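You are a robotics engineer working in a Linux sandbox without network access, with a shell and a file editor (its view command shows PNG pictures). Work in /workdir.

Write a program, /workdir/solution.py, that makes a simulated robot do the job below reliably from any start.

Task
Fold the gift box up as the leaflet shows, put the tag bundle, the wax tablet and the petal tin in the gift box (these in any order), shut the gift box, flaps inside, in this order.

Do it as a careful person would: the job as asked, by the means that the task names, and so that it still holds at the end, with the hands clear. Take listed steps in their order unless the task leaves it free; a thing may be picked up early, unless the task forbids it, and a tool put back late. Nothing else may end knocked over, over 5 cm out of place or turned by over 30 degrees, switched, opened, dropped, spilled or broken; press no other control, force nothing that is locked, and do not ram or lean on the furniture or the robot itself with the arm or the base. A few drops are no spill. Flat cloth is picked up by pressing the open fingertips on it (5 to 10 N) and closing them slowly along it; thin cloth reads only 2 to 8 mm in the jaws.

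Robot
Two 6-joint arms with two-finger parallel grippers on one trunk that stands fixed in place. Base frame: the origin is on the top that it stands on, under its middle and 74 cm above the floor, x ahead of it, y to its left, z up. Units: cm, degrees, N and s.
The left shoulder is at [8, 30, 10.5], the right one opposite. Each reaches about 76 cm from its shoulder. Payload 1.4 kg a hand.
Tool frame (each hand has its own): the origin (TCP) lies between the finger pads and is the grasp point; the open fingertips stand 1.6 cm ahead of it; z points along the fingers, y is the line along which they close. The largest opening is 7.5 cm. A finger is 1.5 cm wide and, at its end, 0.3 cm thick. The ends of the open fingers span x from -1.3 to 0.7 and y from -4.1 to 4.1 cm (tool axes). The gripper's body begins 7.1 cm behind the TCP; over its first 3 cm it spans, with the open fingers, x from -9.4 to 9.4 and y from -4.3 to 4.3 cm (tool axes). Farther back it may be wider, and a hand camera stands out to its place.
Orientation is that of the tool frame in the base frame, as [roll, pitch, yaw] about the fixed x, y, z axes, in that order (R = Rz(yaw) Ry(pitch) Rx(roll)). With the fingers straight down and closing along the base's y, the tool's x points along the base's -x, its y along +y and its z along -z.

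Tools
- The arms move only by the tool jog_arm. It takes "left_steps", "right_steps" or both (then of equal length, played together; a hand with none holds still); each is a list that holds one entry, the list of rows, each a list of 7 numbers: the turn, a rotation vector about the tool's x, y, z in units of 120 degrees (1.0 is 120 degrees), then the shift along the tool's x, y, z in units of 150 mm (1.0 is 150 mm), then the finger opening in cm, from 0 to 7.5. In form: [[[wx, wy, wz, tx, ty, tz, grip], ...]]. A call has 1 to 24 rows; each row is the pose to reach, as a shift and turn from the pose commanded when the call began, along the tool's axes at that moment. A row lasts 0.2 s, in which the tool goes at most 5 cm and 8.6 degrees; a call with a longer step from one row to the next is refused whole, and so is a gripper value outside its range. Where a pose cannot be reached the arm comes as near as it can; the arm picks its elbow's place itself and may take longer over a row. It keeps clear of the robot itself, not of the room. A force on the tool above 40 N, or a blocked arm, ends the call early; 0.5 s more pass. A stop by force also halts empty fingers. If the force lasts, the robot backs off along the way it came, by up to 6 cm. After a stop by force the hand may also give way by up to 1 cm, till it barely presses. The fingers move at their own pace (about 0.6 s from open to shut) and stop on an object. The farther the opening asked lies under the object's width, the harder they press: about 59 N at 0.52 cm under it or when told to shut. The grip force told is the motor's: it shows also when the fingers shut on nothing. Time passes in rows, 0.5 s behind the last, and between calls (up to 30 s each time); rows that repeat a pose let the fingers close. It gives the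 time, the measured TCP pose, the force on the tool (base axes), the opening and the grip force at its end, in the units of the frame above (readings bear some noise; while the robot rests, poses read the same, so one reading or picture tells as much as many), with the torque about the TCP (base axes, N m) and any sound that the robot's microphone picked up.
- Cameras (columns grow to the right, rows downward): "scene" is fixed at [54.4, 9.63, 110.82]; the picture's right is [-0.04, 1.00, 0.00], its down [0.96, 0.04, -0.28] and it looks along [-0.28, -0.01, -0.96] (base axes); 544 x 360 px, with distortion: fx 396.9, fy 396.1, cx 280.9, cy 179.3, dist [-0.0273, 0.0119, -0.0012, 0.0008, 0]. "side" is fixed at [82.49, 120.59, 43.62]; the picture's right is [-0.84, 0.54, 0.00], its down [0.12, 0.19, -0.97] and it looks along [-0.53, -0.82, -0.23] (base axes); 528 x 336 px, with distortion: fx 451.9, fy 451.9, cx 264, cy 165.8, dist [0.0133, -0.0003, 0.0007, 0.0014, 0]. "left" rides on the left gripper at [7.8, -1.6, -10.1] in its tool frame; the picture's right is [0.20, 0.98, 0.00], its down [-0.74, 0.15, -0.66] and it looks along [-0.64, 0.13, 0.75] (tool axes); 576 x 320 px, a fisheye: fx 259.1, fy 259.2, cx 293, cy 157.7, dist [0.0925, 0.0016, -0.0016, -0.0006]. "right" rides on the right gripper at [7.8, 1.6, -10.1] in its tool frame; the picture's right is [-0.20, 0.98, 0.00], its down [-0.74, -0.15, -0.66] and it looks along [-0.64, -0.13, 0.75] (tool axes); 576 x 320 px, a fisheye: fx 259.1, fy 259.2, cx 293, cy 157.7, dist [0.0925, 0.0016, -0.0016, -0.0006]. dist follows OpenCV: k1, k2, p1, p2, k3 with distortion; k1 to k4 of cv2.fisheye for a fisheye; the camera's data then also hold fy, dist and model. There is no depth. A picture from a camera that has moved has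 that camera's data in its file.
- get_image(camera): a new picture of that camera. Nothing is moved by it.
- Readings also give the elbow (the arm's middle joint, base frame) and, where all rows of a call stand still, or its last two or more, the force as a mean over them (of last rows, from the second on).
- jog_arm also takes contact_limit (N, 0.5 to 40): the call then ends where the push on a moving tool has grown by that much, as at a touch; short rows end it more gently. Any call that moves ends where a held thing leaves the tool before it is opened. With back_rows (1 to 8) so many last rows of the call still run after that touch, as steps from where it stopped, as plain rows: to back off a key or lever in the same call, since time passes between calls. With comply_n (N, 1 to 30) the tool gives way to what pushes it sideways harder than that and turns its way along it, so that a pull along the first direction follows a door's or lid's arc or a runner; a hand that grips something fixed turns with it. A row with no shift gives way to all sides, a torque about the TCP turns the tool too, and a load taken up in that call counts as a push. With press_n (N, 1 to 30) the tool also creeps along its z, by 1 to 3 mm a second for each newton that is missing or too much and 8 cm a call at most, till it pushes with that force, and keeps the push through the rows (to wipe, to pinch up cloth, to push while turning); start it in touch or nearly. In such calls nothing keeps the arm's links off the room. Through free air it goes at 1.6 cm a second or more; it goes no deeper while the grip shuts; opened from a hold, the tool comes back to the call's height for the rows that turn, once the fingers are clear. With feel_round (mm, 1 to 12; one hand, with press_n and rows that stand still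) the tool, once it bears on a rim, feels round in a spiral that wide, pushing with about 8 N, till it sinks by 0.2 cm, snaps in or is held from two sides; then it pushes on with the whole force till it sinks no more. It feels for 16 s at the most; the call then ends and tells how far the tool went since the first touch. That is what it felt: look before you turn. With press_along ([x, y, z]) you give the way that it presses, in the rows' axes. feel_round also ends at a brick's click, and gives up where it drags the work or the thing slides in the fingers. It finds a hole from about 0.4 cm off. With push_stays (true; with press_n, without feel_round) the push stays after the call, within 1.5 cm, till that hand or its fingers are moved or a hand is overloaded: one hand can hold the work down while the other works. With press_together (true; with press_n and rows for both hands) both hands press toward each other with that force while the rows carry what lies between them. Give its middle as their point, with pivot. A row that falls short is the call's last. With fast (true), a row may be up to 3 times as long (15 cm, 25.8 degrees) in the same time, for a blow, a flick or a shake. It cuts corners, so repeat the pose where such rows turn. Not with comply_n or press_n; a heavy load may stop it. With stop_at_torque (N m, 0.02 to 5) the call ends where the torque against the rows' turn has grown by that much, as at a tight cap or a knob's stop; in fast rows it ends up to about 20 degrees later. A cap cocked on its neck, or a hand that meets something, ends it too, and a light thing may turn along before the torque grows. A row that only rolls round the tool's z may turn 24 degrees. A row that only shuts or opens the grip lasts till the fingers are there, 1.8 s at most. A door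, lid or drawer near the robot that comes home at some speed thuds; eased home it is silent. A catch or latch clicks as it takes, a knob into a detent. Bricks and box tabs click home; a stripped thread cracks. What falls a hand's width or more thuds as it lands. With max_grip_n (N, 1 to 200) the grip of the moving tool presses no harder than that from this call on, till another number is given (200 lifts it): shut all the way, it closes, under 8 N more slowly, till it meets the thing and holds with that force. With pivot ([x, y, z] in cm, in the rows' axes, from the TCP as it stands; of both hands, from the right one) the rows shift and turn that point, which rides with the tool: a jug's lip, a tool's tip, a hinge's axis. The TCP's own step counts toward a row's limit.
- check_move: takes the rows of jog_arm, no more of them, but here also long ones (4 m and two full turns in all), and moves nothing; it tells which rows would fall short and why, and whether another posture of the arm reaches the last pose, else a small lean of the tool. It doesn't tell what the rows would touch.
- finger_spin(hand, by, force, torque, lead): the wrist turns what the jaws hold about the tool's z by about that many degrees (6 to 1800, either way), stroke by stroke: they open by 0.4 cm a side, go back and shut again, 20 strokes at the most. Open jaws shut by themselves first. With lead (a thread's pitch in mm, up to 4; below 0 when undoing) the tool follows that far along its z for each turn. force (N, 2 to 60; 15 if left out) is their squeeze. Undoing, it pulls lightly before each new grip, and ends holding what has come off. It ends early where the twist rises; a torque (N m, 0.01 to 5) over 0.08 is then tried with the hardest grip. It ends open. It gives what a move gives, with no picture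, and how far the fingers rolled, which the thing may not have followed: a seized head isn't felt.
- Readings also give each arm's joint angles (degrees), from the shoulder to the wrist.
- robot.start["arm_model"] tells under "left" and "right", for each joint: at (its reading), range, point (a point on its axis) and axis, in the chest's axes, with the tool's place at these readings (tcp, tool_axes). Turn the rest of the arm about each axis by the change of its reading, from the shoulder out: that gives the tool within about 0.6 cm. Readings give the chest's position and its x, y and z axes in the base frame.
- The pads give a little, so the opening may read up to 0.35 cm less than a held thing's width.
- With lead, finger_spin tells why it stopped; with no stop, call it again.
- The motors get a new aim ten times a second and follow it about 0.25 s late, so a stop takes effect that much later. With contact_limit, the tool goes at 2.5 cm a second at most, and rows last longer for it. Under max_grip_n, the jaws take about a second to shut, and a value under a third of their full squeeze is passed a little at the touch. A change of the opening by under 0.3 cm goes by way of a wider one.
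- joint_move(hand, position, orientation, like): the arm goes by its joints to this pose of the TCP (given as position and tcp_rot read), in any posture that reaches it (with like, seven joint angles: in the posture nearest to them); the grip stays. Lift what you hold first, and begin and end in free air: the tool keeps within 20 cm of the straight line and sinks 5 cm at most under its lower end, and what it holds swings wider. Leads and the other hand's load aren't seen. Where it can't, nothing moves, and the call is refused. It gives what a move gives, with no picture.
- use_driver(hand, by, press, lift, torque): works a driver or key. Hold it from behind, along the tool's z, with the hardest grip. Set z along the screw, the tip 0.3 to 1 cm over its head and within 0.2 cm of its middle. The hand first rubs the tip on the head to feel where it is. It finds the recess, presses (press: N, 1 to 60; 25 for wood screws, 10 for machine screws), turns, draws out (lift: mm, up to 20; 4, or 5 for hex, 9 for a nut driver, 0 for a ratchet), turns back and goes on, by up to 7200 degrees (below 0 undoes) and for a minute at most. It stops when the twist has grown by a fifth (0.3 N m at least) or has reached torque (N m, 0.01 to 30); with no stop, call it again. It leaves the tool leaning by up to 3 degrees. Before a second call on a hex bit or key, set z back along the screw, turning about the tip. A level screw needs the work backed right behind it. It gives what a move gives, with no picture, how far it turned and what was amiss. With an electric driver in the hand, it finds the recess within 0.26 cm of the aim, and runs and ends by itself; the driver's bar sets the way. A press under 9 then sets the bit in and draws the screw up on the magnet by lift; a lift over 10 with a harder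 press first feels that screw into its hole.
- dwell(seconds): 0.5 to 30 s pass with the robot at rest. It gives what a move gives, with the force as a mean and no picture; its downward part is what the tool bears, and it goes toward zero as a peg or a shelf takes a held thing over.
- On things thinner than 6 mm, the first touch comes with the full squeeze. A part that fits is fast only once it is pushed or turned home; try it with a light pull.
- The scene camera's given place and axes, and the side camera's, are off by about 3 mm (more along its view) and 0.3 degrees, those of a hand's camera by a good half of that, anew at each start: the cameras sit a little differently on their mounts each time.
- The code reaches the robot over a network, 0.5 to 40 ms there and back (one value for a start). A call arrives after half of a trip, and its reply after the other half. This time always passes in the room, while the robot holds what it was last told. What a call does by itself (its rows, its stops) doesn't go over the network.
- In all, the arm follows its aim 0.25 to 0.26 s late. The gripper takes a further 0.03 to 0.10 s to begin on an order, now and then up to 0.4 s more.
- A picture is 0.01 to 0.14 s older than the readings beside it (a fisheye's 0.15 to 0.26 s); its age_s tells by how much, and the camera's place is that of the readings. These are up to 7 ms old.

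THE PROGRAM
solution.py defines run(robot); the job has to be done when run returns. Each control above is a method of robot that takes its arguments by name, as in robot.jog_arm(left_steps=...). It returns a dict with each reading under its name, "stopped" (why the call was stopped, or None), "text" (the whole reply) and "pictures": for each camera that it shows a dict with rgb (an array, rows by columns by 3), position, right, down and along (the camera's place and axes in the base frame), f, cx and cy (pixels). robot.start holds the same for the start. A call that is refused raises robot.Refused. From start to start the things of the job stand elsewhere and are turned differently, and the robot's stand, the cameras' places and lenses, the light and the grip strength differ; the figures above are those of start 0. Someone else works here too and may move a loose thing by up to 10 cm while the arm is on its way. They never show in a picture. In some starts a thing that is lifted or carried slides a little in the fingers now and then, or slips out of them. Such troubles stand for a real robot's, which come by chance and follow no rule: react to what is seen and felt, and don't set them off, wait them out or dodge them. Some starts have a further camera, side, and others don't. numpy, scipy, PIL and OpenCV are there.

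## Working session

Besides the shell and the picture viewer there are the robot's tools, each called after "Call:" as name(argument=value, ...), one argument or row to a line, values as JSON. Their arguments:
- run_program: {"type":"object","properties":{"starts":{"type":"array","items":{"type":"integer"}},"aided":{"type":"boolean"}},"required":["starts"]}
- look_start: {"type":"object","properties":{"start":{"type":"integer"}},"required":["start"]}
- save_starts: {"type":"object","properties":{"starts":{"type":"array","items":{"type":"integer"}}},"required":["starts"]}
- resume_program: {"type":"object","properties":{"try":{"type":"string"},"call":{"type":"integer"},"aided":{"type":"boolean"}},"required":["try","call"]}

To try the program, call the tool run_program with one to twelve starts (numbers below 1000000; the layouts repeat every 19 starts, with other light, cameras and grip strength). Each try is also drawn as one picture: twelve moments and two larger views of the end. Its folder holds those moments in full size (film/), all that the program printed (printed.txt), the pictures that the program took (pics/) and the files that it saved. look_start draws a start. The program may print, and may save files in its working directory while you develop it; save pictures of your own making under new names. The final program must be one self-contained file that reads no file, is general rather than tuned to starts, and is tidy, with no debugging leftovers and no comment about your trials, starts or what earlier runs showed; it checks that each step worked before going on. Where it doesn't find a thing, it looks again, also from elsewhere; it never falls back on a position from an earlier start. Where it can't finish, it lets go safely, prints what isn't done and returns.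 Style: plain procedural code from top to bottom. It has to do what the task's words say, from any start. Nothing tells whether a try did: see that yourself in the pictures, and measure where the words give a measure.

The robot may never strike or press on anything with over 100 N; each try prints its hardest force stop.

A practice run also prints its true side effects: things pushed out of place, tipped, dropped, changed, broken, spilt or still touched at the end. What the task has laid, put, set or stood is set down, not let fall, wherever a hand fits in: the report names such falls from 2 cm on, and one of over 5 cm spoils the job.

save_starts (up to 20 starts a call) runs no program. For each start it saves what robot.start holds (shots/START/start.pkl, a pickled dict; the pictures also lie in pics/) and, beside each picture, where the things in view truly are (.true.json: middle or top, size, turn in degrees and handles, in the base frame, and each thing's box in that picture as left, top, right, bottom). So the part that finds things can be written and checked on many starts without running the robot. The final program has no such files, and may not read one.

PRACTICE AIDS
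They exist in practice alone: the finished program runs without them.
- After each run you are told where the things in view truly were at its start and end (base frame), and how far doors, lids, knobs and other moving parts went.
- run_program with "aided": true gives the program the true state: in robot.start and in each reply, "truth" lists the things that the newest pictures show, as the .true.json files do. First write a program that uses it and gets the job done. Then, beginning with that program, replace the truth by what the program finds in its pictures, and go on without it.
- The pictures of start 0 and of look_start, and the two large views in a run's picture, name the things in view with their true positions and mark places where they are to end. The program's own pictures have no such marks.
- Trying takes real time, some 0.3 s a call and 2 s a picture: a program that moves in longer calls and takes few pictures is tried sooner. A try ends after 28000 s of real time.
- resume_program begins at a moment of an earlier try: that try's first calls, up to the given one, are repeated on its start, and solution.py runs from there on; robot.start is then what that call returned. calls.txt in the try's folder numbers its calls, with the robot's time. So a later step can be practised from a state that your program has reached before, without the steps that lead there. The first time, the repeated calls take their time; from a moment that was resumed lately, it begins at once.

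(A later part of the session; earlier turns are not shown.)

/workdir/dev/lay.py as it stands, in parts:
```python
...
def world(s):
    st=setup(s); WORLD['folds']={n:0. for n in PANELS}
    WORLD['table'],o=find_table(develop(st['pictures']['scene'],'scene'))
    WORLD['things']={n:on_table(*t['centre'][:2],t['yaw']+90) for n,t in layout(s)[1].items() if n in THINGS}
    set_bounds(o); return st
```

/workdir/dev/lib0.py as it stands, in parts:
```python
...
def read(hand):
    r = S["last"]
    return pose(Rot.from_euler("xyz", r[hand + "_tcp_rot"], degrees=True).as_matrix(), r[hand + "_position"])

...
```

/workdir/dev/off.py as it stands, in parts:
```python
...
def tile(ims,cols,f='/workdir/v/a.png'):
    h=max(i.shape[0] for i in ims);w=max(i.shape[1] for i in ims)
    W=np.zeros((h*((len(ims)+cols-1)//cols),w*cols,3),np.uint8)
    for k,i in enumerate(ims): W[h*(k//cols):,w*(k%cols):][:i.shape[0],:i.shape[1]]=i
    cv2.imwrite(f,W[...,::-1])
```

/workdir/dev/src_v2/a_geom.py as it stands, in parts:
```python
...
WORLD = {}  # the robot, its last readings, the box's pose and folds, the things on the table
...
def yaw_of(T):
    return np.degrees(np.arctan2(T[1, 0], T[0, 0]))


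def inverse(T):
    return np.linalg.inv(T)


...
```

```bash
cd /workdir && cat src/f_fold.py src/g_job.py
```

```text
# ---------------------------------------------------------------- ways to fold
# Each of the ways_to_... yields alternatives: for the working hand and then the other, a list of (cost, path) options.

def at_box(R, place, grip=0.0, push=(0, 0, 0), step=2.0, point=TIP, **more):
    """A stop given in the box's frame."""
    return stop(WORLD["box"] @ placed(R, place, point), grip, WORLD["box"][:3, :3] @ push, step, **more)


def beside(point, shift, grip=None, **more):
    """A stop without push, shifted along the box's axes from another."""
    T = shifted(WORLD["box"][:3, :3] @ shift) @ point["pose"]
    return stop(T, point["grip"] if grip is None else grip, **more)


def nearest_first(place):
    """The hands in the order of their distance from a place."""
    return sorted(HANDS, key=lambda hand: np.linalg.norm((place - ARM[hand]["points"][0])[:2]))


def across(s, lean, pitch=0.0):
    """The fingers down and closing along the box's x, the camera toward side s, leaning to that side and pitched forward."""
    return turn([0, 1, 0], pitch) @ facing(heading(-90 * s, 90 - lean), heading(90 * s))


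def leanings(hand, place, dips=(75, 62, 50)):
    """Orientations in the box's frame round the one that comes naturally to a hand at that place."""
    away = np.asarray(place, float)[:2] - apply(inverse(WORLD["box"]), ARM[hand]["points"][0])[:2]
    azimuth = np.degrees(np.arctan2(away[1], away[0]))
    return [facing(heading(azimuth + swerve, dip), heading(azimuth + swerve, dip + 90)) @ turn(UP, roll)
            for dip in dips for swerve in (-80, -40, 0, 40, 80) for roll in (-110, -80, -45, 0, 45, 80, 110)]


def rest_stop(hand, swung=0):
    """Where a hand waits, raised and out of the way."""
    return stop(true_pose(hand, ARM[hand]["home"] + [swung * SIDE[hand], -15, 0, -5, 0, 0]), ARM[hand]["grip"])


def resting(hand):
    return [(swung / 50, [rest_stop(hand, swung)]) for swung in (0, 20)]


def holding(hand, places, folds):
    """Options for pressing the box's floor on the table with the shut fingertips while it goes through folds."""
    now, later = box_shape(touched=["floor"]), swept(folds, ["floor"])
    for place in places:
        if apply(inverse(WORLD["table"]) @ WORLD["box"], [*place, 0])[0] < -1:
            for R in leanings(hand, place):
                yield 0.0, [at_box(R, [*place, 7], shape=now), at_box(R, [*place, CARD + 0.1], step=1.0, shape=now),
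                            at_box(R, [*place, CARD], push=-22 * UP, shape=later)]


def stages(*folds):
    """The box's folds in small steps through the given changes."""
    marks = list(itertools.accumulate(folds, lambda done, more: {**done, **more}, initial=WORLD["folds"]))[1:]
    steps = marks[:1]
    for a, b in zip(marks, marks[1:]):
        count = 1 + int(sum(abs(b[name] - a[name]) for name in b) / 21)
        steps += [{name: a[name] * (1 - t) + b[name] * t for name in b} for t in np.linspace(0, 1, count + 1)[1:]]
    return steps


def on_the_way(goal, count):
    """Poses of the box from where it stands to a goal."""
    return [WORLD["box"] @ nudge(between(WORLD["box"], goal) * t) for t in np.linspace(0, 1, count + 1)]


def ways_to_drag(goal):
    """Both hands press on the flat blank and slide it."""
    options = {hand: [] for hand in HANDS}
    for hand, x, y in itertools.product(HANDS, (-1, -4.5), (11.3, 7, 3.5)):
        place = [x, y * SIDE[hand], CARD]
        tips = [apply(box, place) for box in on_the_way(goal, 3)]
        push = 3.5 * unit(tips[-1] - tips[0]) - 11 * UP
        for R in leanings(hand, place, (80, 65)):
            poses = [placed(WORLD["box"][:3, :3] @ R, tip, TIP) for tip in tips]
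            path = [stop(poses[0], 0, step=1.0), stop(poses[0], 0, push * UP, rest=0)] + [stop(T, 0, push, 0.7) for T in poses[1:]]
            path += [stop(poses[-1], 0, push, insist=2), stop(poses[-1], 0, push, insist=2), stop(poses[-1], 0, push * UP), stop(poses[-1], 0)]
            options[hand].append(((11.3 - y) / 12, [beside(path[0], 5 * UP), *path, beside(path[-1], 5 * UP)]))
    yield options


def ways_to_raise_side(s):
    """A fingertip goes under the side where it overhangs the table, and bends it up and well over."""
    folds = stages({}, {("side", s): 140})
    arc = [(FLANK + 3.2 * heading(angle)[0], CARD / 2 + 3.2 * heading(angle)[1], inward, down, 0.5) for angle, inward, down in
           ((0, 0, 0), (30, 1, 0), (60, 2, 0), (90, 3, 0), (115, 3, 2), (135, 3, 4), (142, 5, 7), (110, 0, 0), (80, 0, 0))]
    way = [(15, 6, 0, 0, 2), (15, -3, 0, 0, 1.5), (12.3, -3, 0, 0, 1), *arc, (11.5, 3.3, 0, 0, 1), (11.5, 7, 0, 0, 2)]
    for hand in (NEAR[s], NEAR[-s]):
        options = []
        for swerve, dip in itertools.product((-40, -20, 0, 20, 40), (35, 45, 52)):
            R = facing(heading((swerve - 90) * s, dip), heading(180))
            path = [at_box(R, [4.4, y * s, z], 0, [0, -inward * s, -down], step) for y, z, inward, down, step in way]
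            path[9].update(rest=1, wait=30)
            options.append((abs(swerve) / 40 + abs(dip - 45) / 25, path))
        yield {hand: options, OTHER[hand]: holding(OTHER[hand], [(-1, -4 * s), (-4, -4 * s)], folds)}


def twisting(name, marks, grips, seconds):
    """Options for gripping a panel and carrying it through the folds of `marks`, holding the last but one for some seconds.
    A grip is a cost, a place on the flat blank and the fingers' heading there."""
    folds, peak = stages(*marks), len(stages(*marks[:-1])) - 1
    poses = [WORLD["box"] @ panel_poses(each)[name] for each in folds]
    shapes = [box_shape(each, [name]) for each in folds]
    options, back, card = [], shifted([0, 0, -4.5]), (0.08, 0.6)
    for (cost, place, azimuth), flip in itertools.product(grips, (90, -90)):
        grip = placed(facing(heading(azimuth), heading(azimuth + flip)), [*place, CARD / 2], TIP)
        held = [stop(T @ grip, 0.0, step=1.0, shape=shape) for T, shape in zip(poses, shapes)]
        before = [dict(held[0], pose=held[0]["pose"] @ back, grip=4.0), dict(held[0], grip=4.0, rest=1)]
        after = [dict(held[-1], grip=2.0, rest=1), dict(held[-1], pose=held[-1]["pose"] @ back, grip=2.0)]
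        held[0].update(rest=2, width=card)
        held[peak].update(rest=2, width=card, wait=seconds)
        held[-1].update(rest=0)
        options.append((cost, before + held + after))
    return options


def ways_to_turn_ear(name):
    """A hand grips the ear from above and turns it well past square."""
    s, end = name[1], 1 if name[0] == "front ear" else -1
    marks = [{}, {name: 140}, {name: 82}]
    grips = [(abs(slant) / 100, (end * x, 11.2 * s), slant - 90 * s) for x in (8.5, 9.1) for slant in (-30, -15, 0, 15, 30)]
    for hand in (NEAR[s], NEAR[-s]):
        yield {hand: twisting(name, marks, grips, 15), OTHER[hand]: holding(OTHER[hand], [(-3, -5 * s), (0, -5 * s)], stages(*marks))}


def ways_to_raise_front():
    """A finger slips under the overhanging front from the side and swings it upright."""
    folds = stages({}, {"front": 92})
    for hand in nearest_first(WORLD["box"][:3, 3]):
        s, options, knuckle = SIDE[hand], [], np.array([0, 0, -1.6])
        for swerve, dip in itertools.product((0, 15, -15, 30), (30, 40)):
            R = facing(heading((swerve - 90) * s, dip), heading(180))
            path = []
            for angle, y, force in ((-5, 13.5, 0), (-5, 8.75, 0), (0, 8.75, 0), (15, 8.75, 1), (30, 8.75, 2), (45, 8.75, 2), (60, 8.75, 2),
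                                    (75, 8.75, 2), (86, 8.75, 2), (94, 8.75, 2), (60, 8.75, 0), (30, 8.75, 0), (30, 13.5, 0)):
                T = panel_poses({"front": angle})["front"]
                under = apply(T, [13.3, y * s, -np.interp(angle, [0, 45, 90], [1.7, 1.4, 0.6])])
                path.append(at_box(R, under, 0, force * T[:3, 2], 0.8 if path else 2, knuckle, **({"insist": 5} if force else {})))
            path[9].update(wait=10)
            above = at_box(R, [13.3, 13.5 * s, 8], point=knuckle)
            options.append((abs(swerve) / 60, [above, *path, above]))
        yield {hand: options, OTHER[hand]: holding(OTHER[hand], [(0.3, -4 * s), (-0.7, -4 * s)], folds)}


def ways_to_crease_top():
    """A hand grips the inner wall from above and tips it over the front wall's upper creases."""
    for total, front in ((85, 68), (80, 65), (75, 60)):
        marks = [{"front": 86, "top": 2, "inner": 2}, {"front": 92, "top": 40, "inner": 10},
                 {"front": front, "top": total - 10, "inner": 10}, {"front": 58, "top": total / 2, "inner": 3}]
        folds, count = stages(*marks), len(stages(*marks[:-1]))
        out = apply(panel_poses(WORLD["folds"])["inner"], [15.5, 0, 0])[0] - apply(panel_poses(folds[0])["inner"], [12.6, 0, 0])[0] - 1.3
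        for hand in HANDS:
            s, options = SIDE[hand], []
            grips = [(abs(slant) / 100 + (85 - total) / 20, (12.6, y * s), 180 + slant * s) for slant in (-15, 0, 15, 30, 45) for y in (2, 5)]
            for cost, path in twisting("inner", marks, grips, 20):
                for point in path[3:2 + count]:
                    point.update(push=-6 * UP, insist=2)
                entry = [beside(point, [out, 0, 0], 6.0, step=1.0, shape=point["shape"]) for point in path[:2]]
                options.append((cost, [*entry, dict(path[1], grip=2.0), *path[2:]]))
            yield {hand: options, OTHER[hand]: holding(OTHER[hand], [(-3, -4 * s), (-1, -4 * s), (-2, -6 * s)], folds)}


def ways_to_roll_wall():
    """One fingertip draws the inner wall over and down; the jaws then pinch both walls and push the tabs home."""
    folds = stages({}, {"front": 90, "top": 70, "inner": 12}, {"top": 90, "inner": 90})
    shape = box_shape(touched=["inner", "top", "front", ("front ear", 1), ("front ear", -1)])
    way = [(9.5, 10, 5, 0, 0), (9.5, 7, 5, 0, 0), (6.8, 6.9, 5, 1, 0), (4.4, 6.8, 5, 2, 0), (3.0, 6.0, 5, 3, 2), (2.6, 4.9, 5, 2, 6),
           (2.7, 3.8, 4.6, 0, 8), (3.0, 2.8, 3.7, 0, 9), (3.6, 1.9, 3.0, 0, 9), (4.2, 1.4, 2.3, 0, 6), (4.7, 1.2, 1.7, 0, 3)]
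    for hand in nearest_first(WORLD["box"][:3, 3]):
        s, options = SIDE[hand], []
        for lean, y in itertools.product((0, 12, 24, 36), (0, 2)):
            R = across(s, lean)
            path = [at_box(R, [x, y * s, z], grip, [-back, 0, -down], 0.8, TIP - R[0] * grip / 2, shape=shape) for x, z, grip, back, down in way]
            for point in path[3:]:
                point.update(insist=6)
            path += [at_box(R, [x, y * s, 1.2], 0.85, -down * UP, rest=2) for x, down in ((5.9, 6), (5.9, 14), (5.6, 20), (6.2, 20), (5.9, 0))]
            path += [at_box(R, [5.9, y * s, 1.3], 3.0, rest=1, shape=shape), at_box(R, [5.9, y * s, 9], 3.0)]
            options.append((lean / 100 + y / 10, path))
        yield {hand: options, OTHER[hand]: holding(OTHER[hand], [(-3, -2 * s), (-3, -5 * s), (-1.5, -5 * s)], folds)}


def handling(motions):
    """Options for gripping the double front wall and taking the tray through a motion: a cost, and poses with a downward push."""
    shape = box_shape(touched=["inner", "top", "front", ("front ear", 1), ("front ear", -1)])
    for (cost, motion), s, lean, y in itertools.product(motions, (1, -1), (0, 15, 30, 45), (0, 4)):
        grip = placed(across(s, lean), [5.9, y * s, 2.0], TIP)
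        held = [stop(box @ grip, 0.3, -down * UP, 1.2) for box, down in motion]
        for point in (held[0], held[-1]):
            point.update(rest=2, width=(0.6, 1.5))
        before = [beside(held[0], 6 * UP, 3.0, shape=shape), beside(held[0], 0 * UP, 2.2, step=1.0, rest=1, shape=shape)]
        yield cost + lean / 100 + y / 10, before + held + [beside(held[-1], 0 * UP, 2.0, rest=1), beside(held[-1], 6 * UP, 2.0)]


def ways_to_carry(goal):
    boxes = on_the_way(goal, 4)
    motion = [(box, 0) for box in [boxes[0], *(shifted(0.4 * UP) @ box for box in boxes), goal]]
    for hand in nearest_first(apply(goal, [FRONT, 0, 0])):
        yield {hand: handling([(0, motion)]), OTHER[hand]: resting(OTHER[hand])}


def ways_to_raise_back():
    """The tray is tipped over on its back wall, which the table holds flat."""
    motions = []
    for top, ahead in itertools.product((90, 80, 70), (0, 3, 6)):
        angles = top * np.array([0, 0.15, 0.35, 0.55, 0.8, 1, 0.8, 0.55, 0.35, 0.15, 0])
        motion = [(WORLD["box"] @ shifted([ahead * angle / 90, 0, 0]) @ about([-FRONT, 0, CARD / 2], [0, -1, 0], angle), down)
                  for angle, down in zip(angles, (0, 6, 10, 10, 10, 10, 3, 0, 0, 0, 0))]
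        motions.append(((90 - top) / 12 + ahead / 10, motion))
    for hand in HANDS:
        options = list(handling(motions))
        for _, path in options:
            path[7].update(rest=1, wait=30)
        yield {hand: options, OTHER[hand]: resting(OTHER[hand])}


def floor_places(y):
    return [(3, y), (0.5, y), (-2.5, y)]


def ways_to_turn_wing(s):
    """A hand grips the wing from the flap's end and turns it as far as it goes."""
    name = ("wing", s)
    for hand in nearest_first(apply(WORLD["box"], [-18, 10 * s, 0])):
        options = []
        for first in (20, 32):
            marks = [{name: max(first, WORLD["folds"][name])}, {name: 143}, {name: 88}]
            options += twisting(name, marks, [(first / 100, (-18, 10.9 * s), -slant * s) for slant in (8, 15, 22, 30)], 30)
        yield {hand: options, OTHER[hand]: holding(OTHER[hand], floor_places(-3 * s), stages(*marks))}


def ways_to_turn_flap():
    """A hand grips the flap by its edge and turns it over while it lowers the lid."""
    back, lid = WORLD["folds"]["back"], WORLD["folds"]["lid"]
    for share, hand in itertools.product((0.75, 0.5, 0.25), nearest_first(apply(WORLD["box"], [-18, 0, 0]))):
        marks = [{"flap": max(20, WORLD["folds"]["flap"])}, {"flap": 126, "back": back * share, "lid": lid * share},
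                 {"flap": 72, "back": back * 0.9, "lid": lid}]
        grips = [(abs(slant) / 100 + abs(y) / 20 + 0.75 - share, (-23.2, y), slant) for slant in (-30, -15, 0, 15, 30) for y in (-4, 0, 4)]
        yield {hand: twisting("flap", marks, grips, 8), OTHER[hand]: holding(OTHER[hand], floor_places(3) + floor_places(-3), stages(*marks))}


def lid_pushing(s, lean):
    """The path of the hand that ploughs the lid over with one fingertip till the other stands behind the back wall."""
    back, lid = WORLD["folds"]["back"], WORLD["folds"]["lid"]
    near, pitch = np.interp(lid, [10, 35], [5, 1.5]), np.interp(back + lid, [45, 80], [52, 33])

    def on_lid(back, lid, along, grip=0.0, ahead=0, down=0, pitch=33, off=0.0, **more):
        R = across(s, lean, -pitch)
        spot = apply(panel_poses({"back": back, "lid": lid})["lid"], [-10.55 - along, 0, -off])
        return at_box(R, spot, grip, [ahead, 0, -down], 0.8, TIP + [0, np.sign(R[0, 1]) * (grip / 2 + 0.15), 0], **more)

    def nest(lid, ahead, down, **more):
        return on_lid(90, lid, 6, np.interp(lid, [68, 90], [6.8, 6.4]), ahead, down, np.interp(lid, [68, 90], [33, 13]), **more)

    return [on_lid(back, lid, 13, pitch=pitch, off=3.5, shape=box_shape()), on_lid(back, lid, near + 2, pitch=pitch, off=2.0),
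            on_lid(back, lid, near, pitch=pitch, off=0.8, rest=0),
            on_lid((back + 90) / 2, lid, near, 0, 2, 0, (pitch + 33) / 2, insist=3), on_lid(83, lid + 2, near, 1, 3, 0, insist=4),
            on_lid(90, lid + 6, near, 2, 5, 1, insist=5), on_lid(90, max(lid + 8, 25), min(near, 4.5), 3, 5, 2, insist=5),
            on_lid(90, max(lid + 10, 45), min(near + 0.5, 4), 4, 6, 4, insist=5), on_lid(90, 58, min(near + 2, 4.2), 5.5, 6, 4, insist=5),
            on_lid(90, 63, 5, 6.8, 5, 4, insist=5), nest(68, 4, 4, insist=5), nest(68, 4, 4, insist=5),
            nest(68, 1, 4), nest(68, 1, 4), nest(68, 1, 4), nest(68, 1, 4, insist=4),
            nest(68, 2, 4), nest(69, 4, 4, insist=4), nest(75, 4, 5, insist=4), nest(80, 4, 6, insist=4),
            nest(80, 1, 6), nest(80, 1, 6), nest(80, 1, 6, rest=0),
            nest(90, 1, 5), nest(90, 1, 4, rest=1, wait=20), nest(90, 0, 0), beside(nest(90, 0, 0), [-1, 0, 6])]


def flap_tucking(s, lean):
    """The path of the hand that backs the front wall meanwhile, tucks the flap in and presses the lid home."""
    way = [(9, 8, 0, 0), (8, 3.8, 0, 0), (6.7, 3.8, 0, 0)] + [(6.7, 3.8, back, 0) for back in (2, 3, 5, 5, 6, 6, 5, 4, 4)] \
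        + [(6.7, 3.8, 0, 0), (8.5, 4, 0, 0), (8.5, 6.6, 0, 0), (7, 6.6, 0, 0),
           (5.9, 6.5, 2, 0), (5.0, 6.3, 3, 0), (5.1, 5.6, 3, 0), (5.3, 5.2, 3, 0),
           (7.5, 5.6, 0, 0), (7.5, 9, 0, 0), (3.8, 9, 0, 0),
           (4, 4.9, 0, 4), (4, 4.8, 0, 8), (4, 4.9, 0, 0), (4, 11, 0, 0)]
    return [at_box(across(s, lean, 35), [x, 0, z], 0, [-back, 0, -down], 1.0) for x, z, back, down in way]


def ways_to_shut():
    for hand in nearest_first(apply(WORLD["box"], [-18, 0, 0])):
        yield {hand: [(lean / 60, lid_pushing(s, lean)) for s in (1, -1) for lean in (0, 15, 30)],
               OTHER[hand]: [(lean / 60, flap_tucking(s, lean)) for s in (1, -1) for lean in (0, 15)]}


def ways_to_put(name, goals, height):
    """A hand grips a thing across its width, carries it round its own base at that height, and sets it down at one of the goals."""
    start, (length, width, _), shape = WORLD["things"][name], THINGS[name], box_shape(touched=["floor"])
    for hand in nearest_first(start[:3, 3]):
        base, options = complex(*ARM[hand]["points"][0][:2]), []

        def polar(T):
            away = complex(*T[:2, 3]) - base
            return np.array([abs(away), np.angle(away, deg=True), (yaw_of(T) - np.angle(away, deg=True)) % 360])

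        for (cost, goal), flip, end, lean in itertools.product(goals, range(0, 360, 180 if length > width else 45), (0, 180), (0, 15, -12, 30, -24, 45)):
            first, last = start @ on_table(0, 0, flip), goal @ on_table(0, 0, end)
            above = [shifted(height * UP) @ on_table(base.real, base.imag, swung) @ on_table(radius, 0, rolled)
                     for radius, swung, rolled in np.linspace(polar(first), polar(last), 9)]
            R = facing(heading(180, 90 - lean), heading(0))
            grip = placed(R, [0, 0, 0.4 + 0.6 * abs(R[2, 2]) + 0.8 * abs(R[2, 0])], [-0.25, 0, 1.0])
            gripped = {"rest": 2, "width": (width - 0.6, width + 0.4)}
            path = [stop(shifted(6 * UP) @ first @ grip, WIDE, thing=name), stop(first @ grip, min(WIDE, width + 2.5), step=1.0, rest=1),
                    stop(first @ grip, 0, **gripped), *(stop(T @ grip, 0, load=T) for T in above),
                    stop(shifted(0.8 * UP) @ last @ grip, 0, step=1.0), stop(last @ grip, 0, -2 * UP, 0.4, **gripped),
                    stop(last @ grip, width + 0.5, rest=2), stop(shifted(7 * UP) @ last @ grip, width + 0.5, step=1.0)]
            path[-5].update(gripped)
            options.append((cost + abs(lean) / 50 + np.abs(polar(first) - polar(last))[2] / 600, [dict(point, shape=shape) for point in path]))
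        yield {hand: options, OTHER[hand]: resting(OTHER[hand])}


# ---------------------------------------------------------------- the job

def plan(ways):
    return cheapest(choose(options) for options in ways)


def step(label, ways, result, least, *arguments):
    """A fold: it is made once the angles named in its expected result add up to `least`."""
    return {"label": label, "ways": lambda: ways(*arguments), "result": result, "least": least}


TRAY = [step("a side is not up", ways_to_raise_side, {("side", s): 83}, 68, s) for s in (1, -1)] \
    + [step("an ear is not in", ways_to_turn_ear, {(ear, s): 81}, 62, (ear, s)) for s in (1, -1) for ear in ("front ear", "back ear")] \
    + [step("the front wall is not up", ways_to_raise_front, {"front": 52}, 35),
       step("the front wall's top is not creased", ways_to_crease_top, {"top": 47, "inner": 6}, 36),
       step("the inner wall is not locked", ways_to_roll_wall, {"front": 89, "top": 78, "inner": 101}, 255)]
BACK = [step("the back wall is not up", ways_to_raise_back, {"back": 48, "lid": 0}, 30)]
LID = [step("a wing is not in", ways_to_turn_wing, {("wing", s): 84}, 74, s) for s in (1, -1)] \
    + [step("the flap is not in", ways_to_turn_flap, {"flap": 70}, 48)]
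SHUT = step("the lid is not shut", ways_to_shut, {"back": 87, "lid": 93}, 174)
SLOTS = {"tag bundle": (0, 4.9, 0), "wax tablet": (0, -5.4, 0), "petal tin": (-0.2, -0.5, 90)}


def rehearse(box, steps, limit=IMPOSSIBLE):
    """What the hardest of the steps would cost with the box standing there."""
    real = {key: WORLD[key] for key in ("box", "folds", "things")}
    move_box(box)
    worst = 0
    for each in steps:
        worst = max(worst, plan(each["ways"]())[0])
        WORLD["folds"] = {**WORLD["folds"], **each["result"]}
        if worst > limit:
            break
    WORLD.update(real)
    return worst


def is_inside(name):
    x, y, z = apply(inverse(WORLD["box"]), WORLD["things"][name][:3, 3])
    return abs(x) < FRONT and abs(y) < FLANK


def move_box(box):
    """Note that the box, and what is in it, now stands there."""
    change = box @ inverse(WORLD["box"])
    WORLD["things"] = {name: change @ T if is_inside(name) else T for name, T in WORLD["things"].items()}
    WORLD["box"] = box


def slots(name):
    x, y, yaw = SLOTS[name]
    return [(0, WORLD["box"] @ shifted(CARD * UP) @ on_table(x, y, yaw))]


def set_bounds(is_open):
    """The room behind, right and left that is known to be free: what the robot and the things take up, and sides where the floor is seen."""
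    balls = np.vstack([arm_balls(hand, ARM[hand]["home"], WIDE) + [0, 0, 0, 1.5] for hand in HANDS]
                      + [[*ARM[hand]["points"][0], 9] for hand in HANDS] + [[*T[:3, 3], 9] for T in WORLD["things"].values()] + [[0, 0, 0, 7]])
    ahead, aside, _ = apply(inverse(WORLD["table"]), balls[:, :3]).T
    WORLD["bounds"] = ((ahead - balls[:, 3]).min(), (aside - balls[:, 3]).min() - 50 * is_open[-1], (aside + balls[:, 3]).max() + 50 * is_open[1])
```

```bash
cd /workdir && cat src/dbg.py dev/begin.py dev/lay.py dev/off.py dev/mk.sh dev/dry.py dev/t.py dev/mont.py dev/tl.py
```

```text
import pickle, time, os
np.set_printoptions(precision=2, suppress=True, linewidth=170)
LOG=[]
def note(reply):
    WORLD["readings"].update(reply)
    LOG.append({"n":len(LOG)+1+WORLD.get("n0",0),"r":reply,"arm":{h:dict(ARM[h]) for h in ARM},"world":{k:(dict(v) if isinstance(v,dict) else v) for k,v in WORLD.items() if k not in("robot","readings")}})
    extra=[l for l in reply["text"].split("\n") if not l.startswith(("time","left_","right_","chest","left joints","right joints","stops so far","taken","every row"))]
    if extra: print("   [%d]"%LOG[-1]["n"],"; ".join(extra).replace("out of reach, approached as far as the arm can","short")[:200])
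    return reply
SHORT = {"right front ear": "FE+", "left front ear": "FE-", "right back ear": "BE+", "left back ear": "BE-", "right side": "S+", "left side": "S-", "front wall": "FW", "wall top": "WT", "inner wall": "IW", "back wall": "BW", "lid": "LID", "lid flap": "FLAP", "right lid wing": "W+", "left lid wing": "W-"}
PIV={'back wall':(-6.25,0),'front wall':(6.25,0),'left side':(0,-9.15),'right side':(0,9.15)}
def true_box(truth=None):
    t={x['name']:x for x in (truth or WORLD["readings"].get("truth",[]))}; a=[];b=[]
    for n,p in PIV.items():
        if 'gift box '+n in t: a.append(complex(*p)); b.append(complex(*t['gift box '+n]['pivot'][:2]))
    if len(a)<2:
        if 'gift box' in t: return on_table(*t['gift box']['centre'][:2],t['gift box']['yaw']-90)
        return WORLD["box"]
    a=np.array(a);b=np.array(b); r=np.sum((b-b.mean())*np.conj(a-a.mean())); r/=abs(r); c=b.mean()-r*a.mean()
    return on_table(c.real,c.imag,np.degrees(np.angle(r)))
TOLD={}
def tell(label,*hands,full=False):
    t={x["name"]:x for x in WORLD["readings"].get("truth",[])}
    B=true_box(); D=inverse(WORLD["box"])@B
    out="[%d] %s:"%(len(LOG)+WORLD.get("n0",0),label)
    if max(abs(D[0,3]),abs(D[1,3]),abs(yaw_of(D))/6)>0.12: out+=" box(%.1f %.1f %.1f)"%(D[0,3],D[1,3],yaw_of(D))
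    if "gift box" in t and t["gift box"]["tilt"]: out+=" tilt%g"%t["gift box"]["tilt"]
    for n,s in SHORT.items():
        if "gift box "+n in t:
            a=t["gift box "+n]["now"]
            if abs(a-(0 if full else TOLD.get(s,0)))>0.9: out+=" %s=%.0f"%(s,a); TOLD[s]=a
    for h in hands:
        f=lambda v:"(%s)"%" ".join("%.1f"%x for x in v)
        p=apply(inverse(B)@where(h),TIP)
        out+=" | %s tip%s d%s F%s"%(h[0],f(p),f(p-apply(inverse(B)@aimed(h),TIP)),"(%.0f %.0f %.0f)"%tuple(B[:3,:3].T@WORLD["readings"][h+"_wrist_force"]))
        if 0.05<WORLD["readings"][h+"_width"]<7.3: out+=" w%.2f"%WORLD["readings"][h+"_width"]
    print(out)
def save_state(name):
    pickle.dump({"arm":ARM,"world":{k:v for k,v in WORLD.items() if k not in("robot","readings")},"n":len(LOG)+WORLD.get("n0",0)},open("state_%s.pkl"%name,"wb"))
    print("STATE",name,"at call",len(LOG)+WORLD.get("n0",0))
def load_state(robot,blob):
    import base64
    d=pickle.loads(base64.b64decode(blob))
    ARM.update(d["arm"]); WORLD.update(d["world"]); WORLD.update(robot=robot,readings=dict(robot.start),n0=d["n"])
def dump(robot):
    pickle.dump({"log":LOG,"start":robot.start},open("log.pkl","wb"))
def chk(label,hand,Ts,grip,other=None,ogrip=0):
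    q=joints_for(hand,np.reshape(Ts,(-1,4,4))); o=OTHER[hand]
    oq=ARM[o]['aim'] if other is None else joints_for(o,other)
    b=arm_balls(hand,q,grip)
    print("%s: room %.0f self %.1f other %.1f/%.1f table %.1f"%(label,room(hand,q).min(),self_gap(hand,q,grip),gap(b,arm_balls(o,oq,ogrip)),gap(arm_balls(hand,q,grip,False),arm_balls(o,oq,ogrip,False)),(b[:,4:HAND,2]-b[:,4:HAND,3]).min()),q[room(hand,q).argmin()].round(0))
TRUE_NAME={"right front ear":("front ear",1),"left front ear":("front ear",-1),"right back ear":("back ear",1),"left back ear":("back ear",-1),"right side":("side",1),"left side":("side",-1),"front wall":"front","wall top":"top","inner wall":"inner","back wall":"back","lid":"lid","lid flap":"flap","right lid wing":("wing",1),"left lid wing":("wing",-1)}
def true_folds():
    return {TRUE_NAME[x["name"][9:]]:x["now"] for x in WORLD["readings"].get("truth",[]) if x["name"][9:] in TRUE_NAME}
def show(label,cost,paths):
    out="PLAN %s %.2f"%(label,cost); bw=[]
    for h,path in (paths or {}).items():
        qs=joints_for(h,np.array([p["pose"] for p in path])); bw.append(both_ways(h,qs,max(p["grip"] for p in path)))
        T=inverse(WORLD["box"])@path[min(1,len(path)-1)]["pose"]; z=T[:3,2]
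        out+=" | %s az%.0f dip%.0f cam%.0f"%(h[0],np.degrees(np.arctan2(z[1],z[0])),np.degrees(np.arcsin(np.clip(-z[2],-1,1))),yaw_of(T))+"".join(" %s %.1f"%m for m in margins(h,path,qs) if m[1]<1.5)
    if len(bw)==2: out+=" | gap %.1f"%arms_gap(*bw)
    print(out); assert cost<10; return paths
def why(l,h,opts,n=2):
    R=[]
    for c,p in opts:
        qs=joints_for(h,np.array([x['pose'] for x in p])); m=dict(margins(h,p,qs)); R.append((sum(strain(v) for v in m.values())-min(m['joints'],0),c,m,qs))
    for t,c,m,qs in sorted(R,key=lambda r:r[0])[:n]:
        print('WHY',l,h[0],'%.1f c=%.2f'%(t,c),' '.join('%s %.1f'%kv for kv in m.items() if kv[1]<1),qs[0].astype(int),qs[room(h,qs).argmin()].astype(int))
def begin(robot):
    WORLD.update(robot=robot, readings=dict(robot.start), slip={"scene": np.zeros(6), "side": np.zeros(6)}, folds={})
    for hand in HANDS:
        set_up_arm(hand, robot.start)
    scene = develop(robot.start["pictures"]["scene"], "scene")
    place, match = search_blank(scene)
    WORLD["box"] = on_table(*place)
    tell("blank %.2f" % match)
    pictures = [scene]
    for hand in HANDS:
        s = SIDE[hand]
        for az, dip, cam, at in ((-90, 90, 130, (6, 10, 9)), (-90, 55, 170, (2, 10, 8)), (-90, 90, 170, (-1, 2, 9)), (-90, 85, 90, (0, 3, 10)), (-150, 60, 60, (4, 4, 8)), (-90, 70, 20, (6, 6, 8))):
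            T = WORLD["box"] @ placed(facing(heading(az * s, dip), heading(cam * s)), np.array(at) * [1, s, 1], TIP)
            q = joints_for(hand, T)
            if room(hand, q) < 5 or self_gap(hand, q, WIDE) < 1.5: print("skip"); continue
            swing(hand, [q], WIDE, rest=2)
            pictures.append(look(hand))
        swing(hand, [ARM[hand]["home"]], WIDE)
    t=time.time()
    x, sd, good = fit_calibration(pictures)
    print("cal %.1fs"%(time.time()-t), good, x[:9], x[15:24])
    tell("cal")

def run(robot):
    try: main(robot)
    finally: dump(robot)


def O(az,dip,cam,s=1): return facing(heading(az*s,dip),heading(cam*s))
def S(R,at,grip=0,pt=TIP,push=(0,0,0),step=0.7,s=1):
    m=np.array([1,s,1]); B=WORLD['box']
    return stop(B@placed(R,m*at,m*pt),grip,B[:3,:3]@(m*push),step)
def go(h,p): swing(h,[joints_for(h,p['pose'])],p['grip'])
def sync():
    WORLD['box']=true_box(); WORLD['folds']={**WORLD['folds'],**true_folds()}
    WORLD.setdefault('table',on_table(35.8,0,0)); WORLD.setdefault('things',{}); WORLD.setdefault('bounds',(-50,-45))
def ck(label,h,path,other=None): chk(label,h,[p['pose'] for p in path],max(p['grip'] for p in path),other and other['pose'],other['grip'] if other else ARM[OTHER[h]]['grip'])
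def wait(t): note(WORLD['robot'].dwell(seconds=t))
def home(h): swing(h,[ARM[h]['home']],ARM[h]['grip'])
def run_path(label,h,path,cuts=None,**k):
    cuts=cuts or list(range(1,len(path)+1)); a=0
    for b in cuts:
        follow({h:path[a:b]},**k); tell('%s%d'%(label,b),h); a=b
exec(open('/workdir/dev/off.py').read())
def layout(s):
    th={}
    for f in glob.glob('/workdir/shots/%d/pics/*.true.json'%s):
        for t in json.load(open(f))['things']: th[t['name']]=t
    return true_box(list(th.values())),th
def setup(s):
    st=pickle.load(open('/workdir/shots/%d/start.pkl'%s,'rb'))
    WORLD.update(readings=dict(st), slip={"scene": np.zeros(6), "side": np.zeros(6)}, folds={})
    for h in HANDS: set_up_arm(h,st)
    WORLD['box']=layout(s)[0]
    return st
def world(s):
    st=setup(s); WORLD['folds']={n:0. for n in PANELS}
    WORLD['table'],o=find_table(develop(st['pictures']['scene'],'scene'))
    WORLD['things']={n:on_table(*t['centre'][:2],t['yaw']+90) for n,t in layout(s)[1].items() if n in THINGS}
    set_bounds(o); return st
# offline helpers: exec the sources, load runs
import glob,pickle,json,os,sys
for f in ['a_geom','b_arm','c_see']+[os.path.basename(x)[:-3] for x in sorted(glob.glob('/workdir/src/[d-m]_*.py'))]+['dbg']:
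    exec(compile(open('/workdir/src/%s.py'%f).read(),f,'exec'))
def load(run):
    d=sorted(glob.glob('/workdir/runs/%s'%run) or glob.glob('/workdir/runs/%s*'%run))[-1]
    return pickle.load(open(d+'/log.pkl','rb'))
def replay(run):
    D=load(run); WORLD['readings']=dict(D['start'])
    for e in D['log']:
        WORLD['readings'].update(e['r']); ARM.update(e['arm']); WORLD.update(e['world'])
        yield e
def tile(ims,cols,f='/workdir/v/a.png'):
    h=max(i.shape[0] for i in ims);w=max(i.shape[1] for i in ims)
    W=np.zeros((h*((len(ims)+cols-1)//cols),w*cols,3),np.uint8)
    for k,i in enumerate(ims): W[h*(k//cols):,w*(k%cols):][:i.shape[0],:i.shape[1]]=i
    cv2.imwrite(f,W[...,::-1])
#!/bin/bash
# mk.sh experiment [run call]  -> solution.py (dev build); run+call embed the program state for resume_program
cd /workdir
cat src/[a-m]_*.py src/dbg.py dev/begin.py dev/$1.py > solution.py
if [ -n "$2" ]; then python3 - $2 $3 >> solution.py <<'PY'
import pickle,sys,glob,base64
L=pickle.load(open(sorted(glob.glob('runs/%s'%sys.argv[1]) or glob.glob('runs/%s*'%sys.argv[1]))[-1]+'/log.pkl','rb'))['log']
e=[e for e in L if e['n']==int(sys.argv[2])][0]
print("BLOB='%s'"%base64.b64encode(pickle.dumps({k:e[k] for k in ('arm','world','n')})).decode())
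PY
else echo "BLOB=None" >> solution.py; fi
python3 -m py_compile solution.py
# dry run of solution.py against an ideal kinematic robot: prints only the checks
import sys,pickle,glob,numpy as np
from scipy.spatial.transform import Rotation
G={}
exec(compile(open('/workdir/solution.py').read(),'solution.py','exec'),G)
D=pickle.load(open(sorted(glob.glob('/workdir/runs/%s*'%sys.argv[1]))[-1]+'/log.pkl','rb'))
start=dict(D['start']); pics={}
for e in D['log']:
    if e['n']<=int(sys.argv[2]): start.update(e['r']); pics.update(e['r'].get('pictures',{}))
pics={**pickle.load(open('/workdir/shots/0/start.pkl','rb'))['pictures'],**pics}
class R:
    Refused=KeyError
    def jog_arm(s,**k):
        r={'text':'time','stopped':None}
        for h in G['HANDS']:
            T=G['chain'](h,G['ARM'][h]['aim'])[0]
            r[h+'_position']=T[:3,3]; r[h+'_tcp_rot']=Rotation.from_matrix(T[:3,:3]).as_euler('xyz',degrees=True); r[h+'_width']=G['ARM'][h]['grip']
        return r
    dwell=jog_arm
    def get_image(s,camera): return {'text':'time','pictures':pics}
r=R(); r.start=start
G['tell']=lambda *a,**k:None
def fol(paths,**k):
    for h,p in paths.items(): G['ARM'][h].update(aim=G['joints_for'](h,p[-1]['pose']),grip=p[-1]['grip'])
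    G['WORLD']['readings'].update(r.jog_arm()); return True
G['follow']=fol
n=[0]; s0=G['sync']
def sy():
    if not n[0]: s0()
    n[0]=1
G['sync']=sy
G['main'](r)
exec(open('dev/lay.py').read())
for s,ys in ((5,(0,)),(3,(-20,-16,-12,-8))):
  world(s); print(WORLD['bounds']); WORLD['things']={}
  for y in ys:
    WORLD['box']=WORLD['table']@shifted([-2,y,0]); WORLD['folds']={n:0. for n in PANELS}; out=[]; t=time.time()
    for e in TRAY+BACK:
        out.append('%.1f'%plan(e['ways']())[0]); WORLD['folds'].update(e['result'])
    print(s,y,WORLD['box'][:2,3],*out,'%.0fs'%(time.time()-t),flush=True)
import sys,glob,os
from PIL import Image, ImageDraw
# usage: mont.py run_prefix pattern cols scale [first last]
run=sorted(glob.glob('/workdir/runs/%s*'%sys.argv[1]))[-1]
pats=sys.argv[2].split(','); cols=int(sys.argv[3]); sc=float(sys.argv[4])
fs=sorted(set(f for p in pats for f in glob.glob(run+'/pics/*%s*.png'%p)))
if len(sys.argv)>5: fs=[f for f in fs if int(sys.argv[5])<=int(os.path.basename(f)[:3])<=int(sys.argv[6])]
ims=[Image.open(f).convert('RGB') for f in fs]
w=int(max(i.width for i in ims)*sc);h=int(max(i.height for i in ims)*sc)
W=Image.new('RGB',(w*cols,h*((len(ims)+cols-1)//cols)))
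for k,(f,i) in enumerate(zip(fs,ims)):
    i=i.resize((int(i.width*sc),int(i.height*sc)),Image.LANCZOS); ImageDraw.Draw(i).text((3,3),os.path.basename(f)[:-4],fill=(255,255,0))
    W.paste(i,(w*(k%cols),h*(k//cols)))
W.save('/workdir/v/a.png'); print(len(fs),W.size)
exec(open('/workdir/dev/off.py').read())
a,b=int(sys.argv[2]),int(sys.argv[3])
for e in replay(sys.argv[1]):
    if a<=e['n']<=b: WORLD['n0']=e['n']; tell('',*HANDS)
```

```bash
cd /workdir && cat dev/e12.py dev/e18.py; ls runs | tail -5; ls runs/037*/ | head -30; nproc; free -g
```

```text
def main(robot):
    load_state(robot,BLOB); sync()
    s=1; h=NEAR[s]; o=OTHER[h]
    hold=holding(o,[(u,-4*s) for u in (0,1)],[box_shape(touched=['floor'])])
    opts=[]
    for az in (-90,-75):
      for dip in (30,40):
        R=O(az,dip,180,s); P=np.array([0,0,-1.6])
        def A(a,v=8.75,f=0,step=.8,off=None):
            T=panel_poses({'front':a})['front']
            return at_box(R,apply(T,[13.3,v*s,-(off or np.interp(a,[0,45,90],[1.7,1.4,.6]))]),point=P,step=step,push=f*T[:3,2])
        opts.append((0,[at_box(R,[13.3,13.5*s,7],point=P),A(-5,13.5,step=2),A(-5),A(0),A(15,f=1),A(30,f=2),A(45,f=2),A(60,f=2),A(75,f=2),A(90,f=2),A(100,f=2),A(60),A(30),A(30,13.5),at_box(R,[13,13.5*s,9],point=P)]))
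    paths=show('front',*choose({h:opts,o:hold}))
    start_together(paths); p=paths[h]
    follow({h:p[1:4]}); insist(h,p[4:11],5); look('side'); wait(5); follow({h:p[11:]}); let_go(o,paths[o]); tell('off',full=True); sync()
    if WORLD['folds']['front']<20: WORLD['folds'].update(front=48,top=11,inner=11)
    F=stages({},{'front':90,'top':15,'inner':15},{'top':90,'inner':90})
    shapes=[box_shape(f,['inner','top']) for f in F]
    opts=[]
    for lean in (0,12,24,36):
      for back in (0,8):
       for v in (1,3):
        path=[]
        for f,shape in zip(F,shapes):
            a=f['front']+f['top']+f['inner']
            R=turn([0,-1,0],np.interp(a,[100,250],[back,27]))@O(-90,90-lean,90,s)
            path.append(at_box(R,apply(panel_poses(f)['inner'],[14,v*s,-.25]),step=.6,shape=shape,push=np.interp(a,[90,180,270],[0,1.5,3])*panel_poses(f)['inner'][:3,2]))
        sh=lambda p,d: dict(p,pose=shifted(WORLD['box'][:3,:3]@d)@p['pose'],push=np.zeros(3))
        opts.append((lean/100+back/20+v/10,[sh(path[0],[2.5,0,3]),sh(path[0],[2.5,0,0]),sh(path[0],[1,0,0])]+path[1:]+[sh(path[-1],[-2,0,0]),sh(path[-1],[-2,0,7])]))
    hold=holding(o,[(u,v*s) for u in (-3,-1) for v in (-4,-6)],[box_shape(touched=['floor'])])
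    paths=show('roll',*choose({h:opts,o:hold},(16,200))); p=paths[h]
    start_together(paths); follow({h:p[1:3]}); insist(h,p[3:-2]+p[-3:-2]*2,10); look('left'); look('side')
    follow({h:p[-2:]}); let_go(o,paths[o]); tell('off',full=True)
    for h in HANDS: reach(h,resting(h)[0][1][0])
    look('scene'); look('side')
def shut(pre=False):
    plans=[]; F0=WORLD['folds']; b0,l0=F0['back'],F0['lid']
    h,o='right','left'; opts=[]
    for lean in (0,15,30):
        def B(back,lid,r,g,fb=0,fl=0,off=0,lam=33,step=.8):
            P=panel_poses({'back':back,'lid':lid})
            R=turn([0,-1,0],lam)@O(-90,90-lean,90)
            return at_box(R,apply(P['lid'],[-10.55-r,0,-off]),g,[fb,0,-fl],step,TIP+np.sign(R[0,1])*np.array([0,g/2+.15,0]))
        path=[B(b0,l0,7,0,off=3),B(b0,l0,1,0,off=3),B(b0,l0,1,0,off=.5),B(65,l0,1,1,3),B(80,l0+3,1,2,5,2),B(90,l0+5,1.2,3,6,4),B(90,l0+8,2,4,6,5),
              B(90,58,3.2,5.5,6,4),B(90,62,4.5,6.8,5,4),B(90,66,5.5,6.8,5,4),B(90,68,6,6.8,4,4),B(90,68,6,6.8,1,4),B(90,78,6,6.6,6,5,lam=24),B(90,90,6,6.4,2,5,lam=13)]
        if pre: path=[B(b0,l0,15,0,off=3.5,lam=25),B(b0,l0,7,0,off=3,lam=45),B(b0,l0,6,0,off=1,lam=45),B(35,42,6,0,1,lam=45),B(50,48,5.5,0,3),B(65,52,5,0,4,1),B(65,52,5,0,5,2),B(30,35,6,0,off=1,lam=45)]
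        else: path[:4]=[B(b0,l0,7,0,off=3,lam=45),B(b0,l0,2.5,0,off=2,lam=45),B(b0,l0,1.5,0,off=.5,lam=45),B(55,l0,1.5,0,3,lam=40)]
        path.append(dict(path[-1],pose=shifted([0,-2,7])@path[-1]['pose'],push=np.zeros(3)))
        opts.append((lean/100,path))
    hold=[]
    for dip in (70,85):
        R=turn([0,1,0],35)@O(-90,dip,90)
        A=lambda u,z,f=(0,0,0),st=1: at_box(R,[u,0,z],0,f,st)
        hold.append((abs(dip-85)/50,[A(9,8),A(8,3.8),A(6.7,3.8),A(6.7,3.8),A(6.7,3.8),A(8.5,4),A(8.5,6.5),A(6.5,6.5),A(5.8,6.4,(-2,0,0)),A(5.0,6.3,(-4,0,0)),A(5.3,5.2,(-4,0,0)),A(7.5,5.6),A(7.5,9),A(4,9),A(4.2,7.4),A(4.4,5,(0,0,-8)),A(4.4,5,(0,0,-16)),A(5,10)]))
    plan=choose({h:opts,o:hold})
    if plan[0]>10: why('B',h,opts); why('A',o,hold)
    paths=show('shut',*plan); h,o=paths; p=paths[h]; q=paths[o]
    reach(h,p[0]); reach(o,q[0]); follow({o:q[1:4]}); follow({h:p[1:3]}); Q=lambda fs:[dict(q[3],push=-f*WORLD['box'][:3,0]) for f in fs]; 
    if pre:
        insist({h:p[3:7],o:Q([1,3,4,5])},3); wait(20); follow({h:p[7:8],o:Q([0])}); follow({h:p[8:],o:q[:1]}); tell('pre',full=True); WORLD['folds'].update(back=33,lid=36); sync(); return
    insist({h:p[3:11],o:Q([3,5,6,6,6,5,5,4])},5); look(o); look(h); look('side'); tell('nest',h,o,full=True)
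    if true_folds().get('lid',60)<55 and LOG[-1]['r'].get('time'): return
    follow({h:p[11:12],o:q[4:5]}); follow({o:q[5:7]}); tell('A up',h,o); look(o); follow({o:q[7:8]})
    follow({o:q[8:10],h:[dict(p[11],push=p[11]['push']+WORLD['box'][:3,0]*f) for f in (2,5)]},rest=2); tell('tuck',h,o); look(o); look('side')
    follow({h:p[12:13],o:q[10:11]},rest=2); tell('lower',h,o); look(o)
    follow({o:q[11:12],h:[dict(p[12],push=-5*UP)]}); follow({o:q[12:15]}); tell('over',h,o); follow({h:p[13:14],o:q[15:16]},rest=2); tell('press',h,o); follow({o:q[16:17]},rest=2); tell('press2',h,o)
    follow({h:p[14:]}); tell('B off',o); wait(30); follow({o:q[17:]}); tell('off',full=True); look(o)
    for h in HANDS: reach(h,resting(h)[0][1][0])
    look('scene'); look('side'); wait(30); look('scene'); tell('end',full=True)
def main(robot):
    load_state(robot,BLOB); sync(); shut()
033_start0
034_start0
035_start0
036_start0
037_start0
calls.txt
film
film.png
log.pkl
pics
printed.txt
solution.py
2
               total        used        free      shared  buff/cache   available
Mem:               3           0           3           0           0           3
Swap:              0           0           0
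```

View /workdir/start0/pics/000_scene.png

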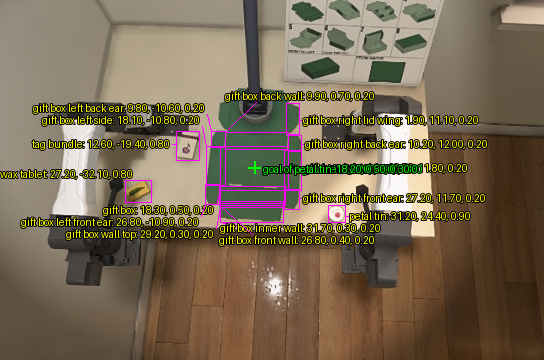

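```bash
cd /workdir && python3 - <<'E'
exec(open('dev/lay.py').read())
ims=[]
for s in range(19):
    st=world(s); p=st['pictures']['scene']['rgb']
    ims.append(cv2.putText(cv2.resize(p,(380,252)),str(s),(5,20),0,0.7,(255,255,0),2))
    T=WORLD['table']; B=inverse(T)@WORLD['box']
    print(s,'tab %.1f %.0f'%(np.hypot(*T[:2,3]),yaw_of(T)),'box',WORLD['box'][:2,3],'%.0f'%yaw_of(WORLD['box']),'bounds',np.round(WORLD['bounds']),{n[:3]:(*np.round(t[:2,3]).astype(int).tolist(),round(yaw_of(t))) for n,t in WORLD['things'].items()})
tile(ims,4)
E
```

```text
0 tab 36.1 0 box [18.35  0.52] -1 bounds [-43. -41.  89.] {'tag': (13, -19, -7), 'wax': (27, -32, 123), 'pet': (31, 24, 27)}
1 tab 30.9 -0 box [17.52 -9.57] 28 bounds [-38. -58.  89.] {'tag': (24, -33, 42), 'wax': (20, -49, 88), 'pet': (11, 11, -86)}
2 tab 31.1 0 box [16.75 13.4 ] 3 bounds [-39. -39. 100.] {'tag': (22, -11, -16), 'wax': (1, -10, -16), 'pet': (18, 41, -24)}
3 tab 30.9 45 box [21.97  4.6 ] 68 bounds [-57. -61.  76.] {'tag': (37, -23, 8), 'wax': (39, -11, -101), 'pet': (2, 14, -132)}
4 tab 30.9 -0 box [ 21.12 -14.9 ] -9 bounds [-38. -58.  89.] {'tag': (15, -49, -7), 'wax': (22, -32, 169), 'pet': (16, 5, -114)}
5 tab 31.2 -0 box [18.77  7.75] 2 bounds [-39. -39.  89.] {'tag': (1, -14, -67), 'wax': (26, -12, 180), 'pet': (25, 28, 177)}
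6 tab 31.3 -0 box [18.45 -9.05] -2 bounds [-38. -57.  89.] {'tag': (24, -36, 45), 'wax': (18, -48, -21), 'pet': (18, 14, -66)}
7 tab 31.5 0 box [20.05 -8.15] 4 bounds [-38. -57.  89.] {'tag': (2, -48, 179), 'wax': (18, -39, 59), 'pet': (17, 19, 163)}
8 tab 32.0 -0 box [13.68 -2.36] 1 bounds [-39. -59.  89.] {'tag': (21, -39, 6), 'wax': (13, -50, -127), 'pet': (22, 18, 121)}
9 tab 30.3 -0 box [21.65 11.9 ] -2 bounds [-37. -40.  92.] {'tag': (7, -10, 168), 'wax': (25, -31, 46), 'pet': (24, 33, 31)}
10 tab 31.1 0 box [18.2  -4.75] -19 bounds [-39. -65.  89.] {'tag': (13, -56, 127), 'wax': (2, -47, -120), 'pet': (22, 15, 22)}
11 tab 31.7 0 box [20.62  9.47] -8 bounds [-39. -39.  89.] {'tag': (15, -21, 62), 'wax': (24, -16, -93), 'pet': (22, 30, -39)}
12 tab 31.1 45 box [23.98  2.73] 34 bounds [-57. -61.  76.] {'tag': (47, -12, -15), 'wax': (35, -15, 45), 'pet': (-1, 21, 165)}
13 tab 31.6 -0 box [ 15.78 -11.95] -4 bounds [-39. -54.  89.] {'tag': (6, -45, -19), 'wax': (19, -43, -82), 'pet': (22, 9, -70)}
14 tab 31.4 -0 box [19.88 -7.82] -8 bounds [-38. -66.  89.] {'tag': (18, -40, -78), 'wax': (11, -57, -99), 'pet': (26, 16, 44)}
15 tab 31.2 -0 box [21.88 13.35] -1 bounds [-38. -39. 104.] {'tag': (21, -16, -98), 'wax': (12, -13, -159), 'pet': (11, 45, 53)}
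16 tab 31.0 -0 box [ 20.42 -13.55] 17 bounds [-38. -57.  89.] {'tag': (17, -38, -140), 'wax': (21, -48, -9), 'pet': (15, 11, -68)}
17 tab 31.8 -0 box [ 13.55 -12.78] 11 bounds [-39. -65.  89.] {'tag': (19, -43, -147), 'wax': (15, -56, -66), 'pet': (17, 12, 73)}
18 tab 31.6 0 box [ 19.2  -14.55] -7 bounds [-39. -57.  89.] {'tag': (14, -48, 113), 'wax': (26, -34, -78), 'pet': (24, 15, -122)}
```

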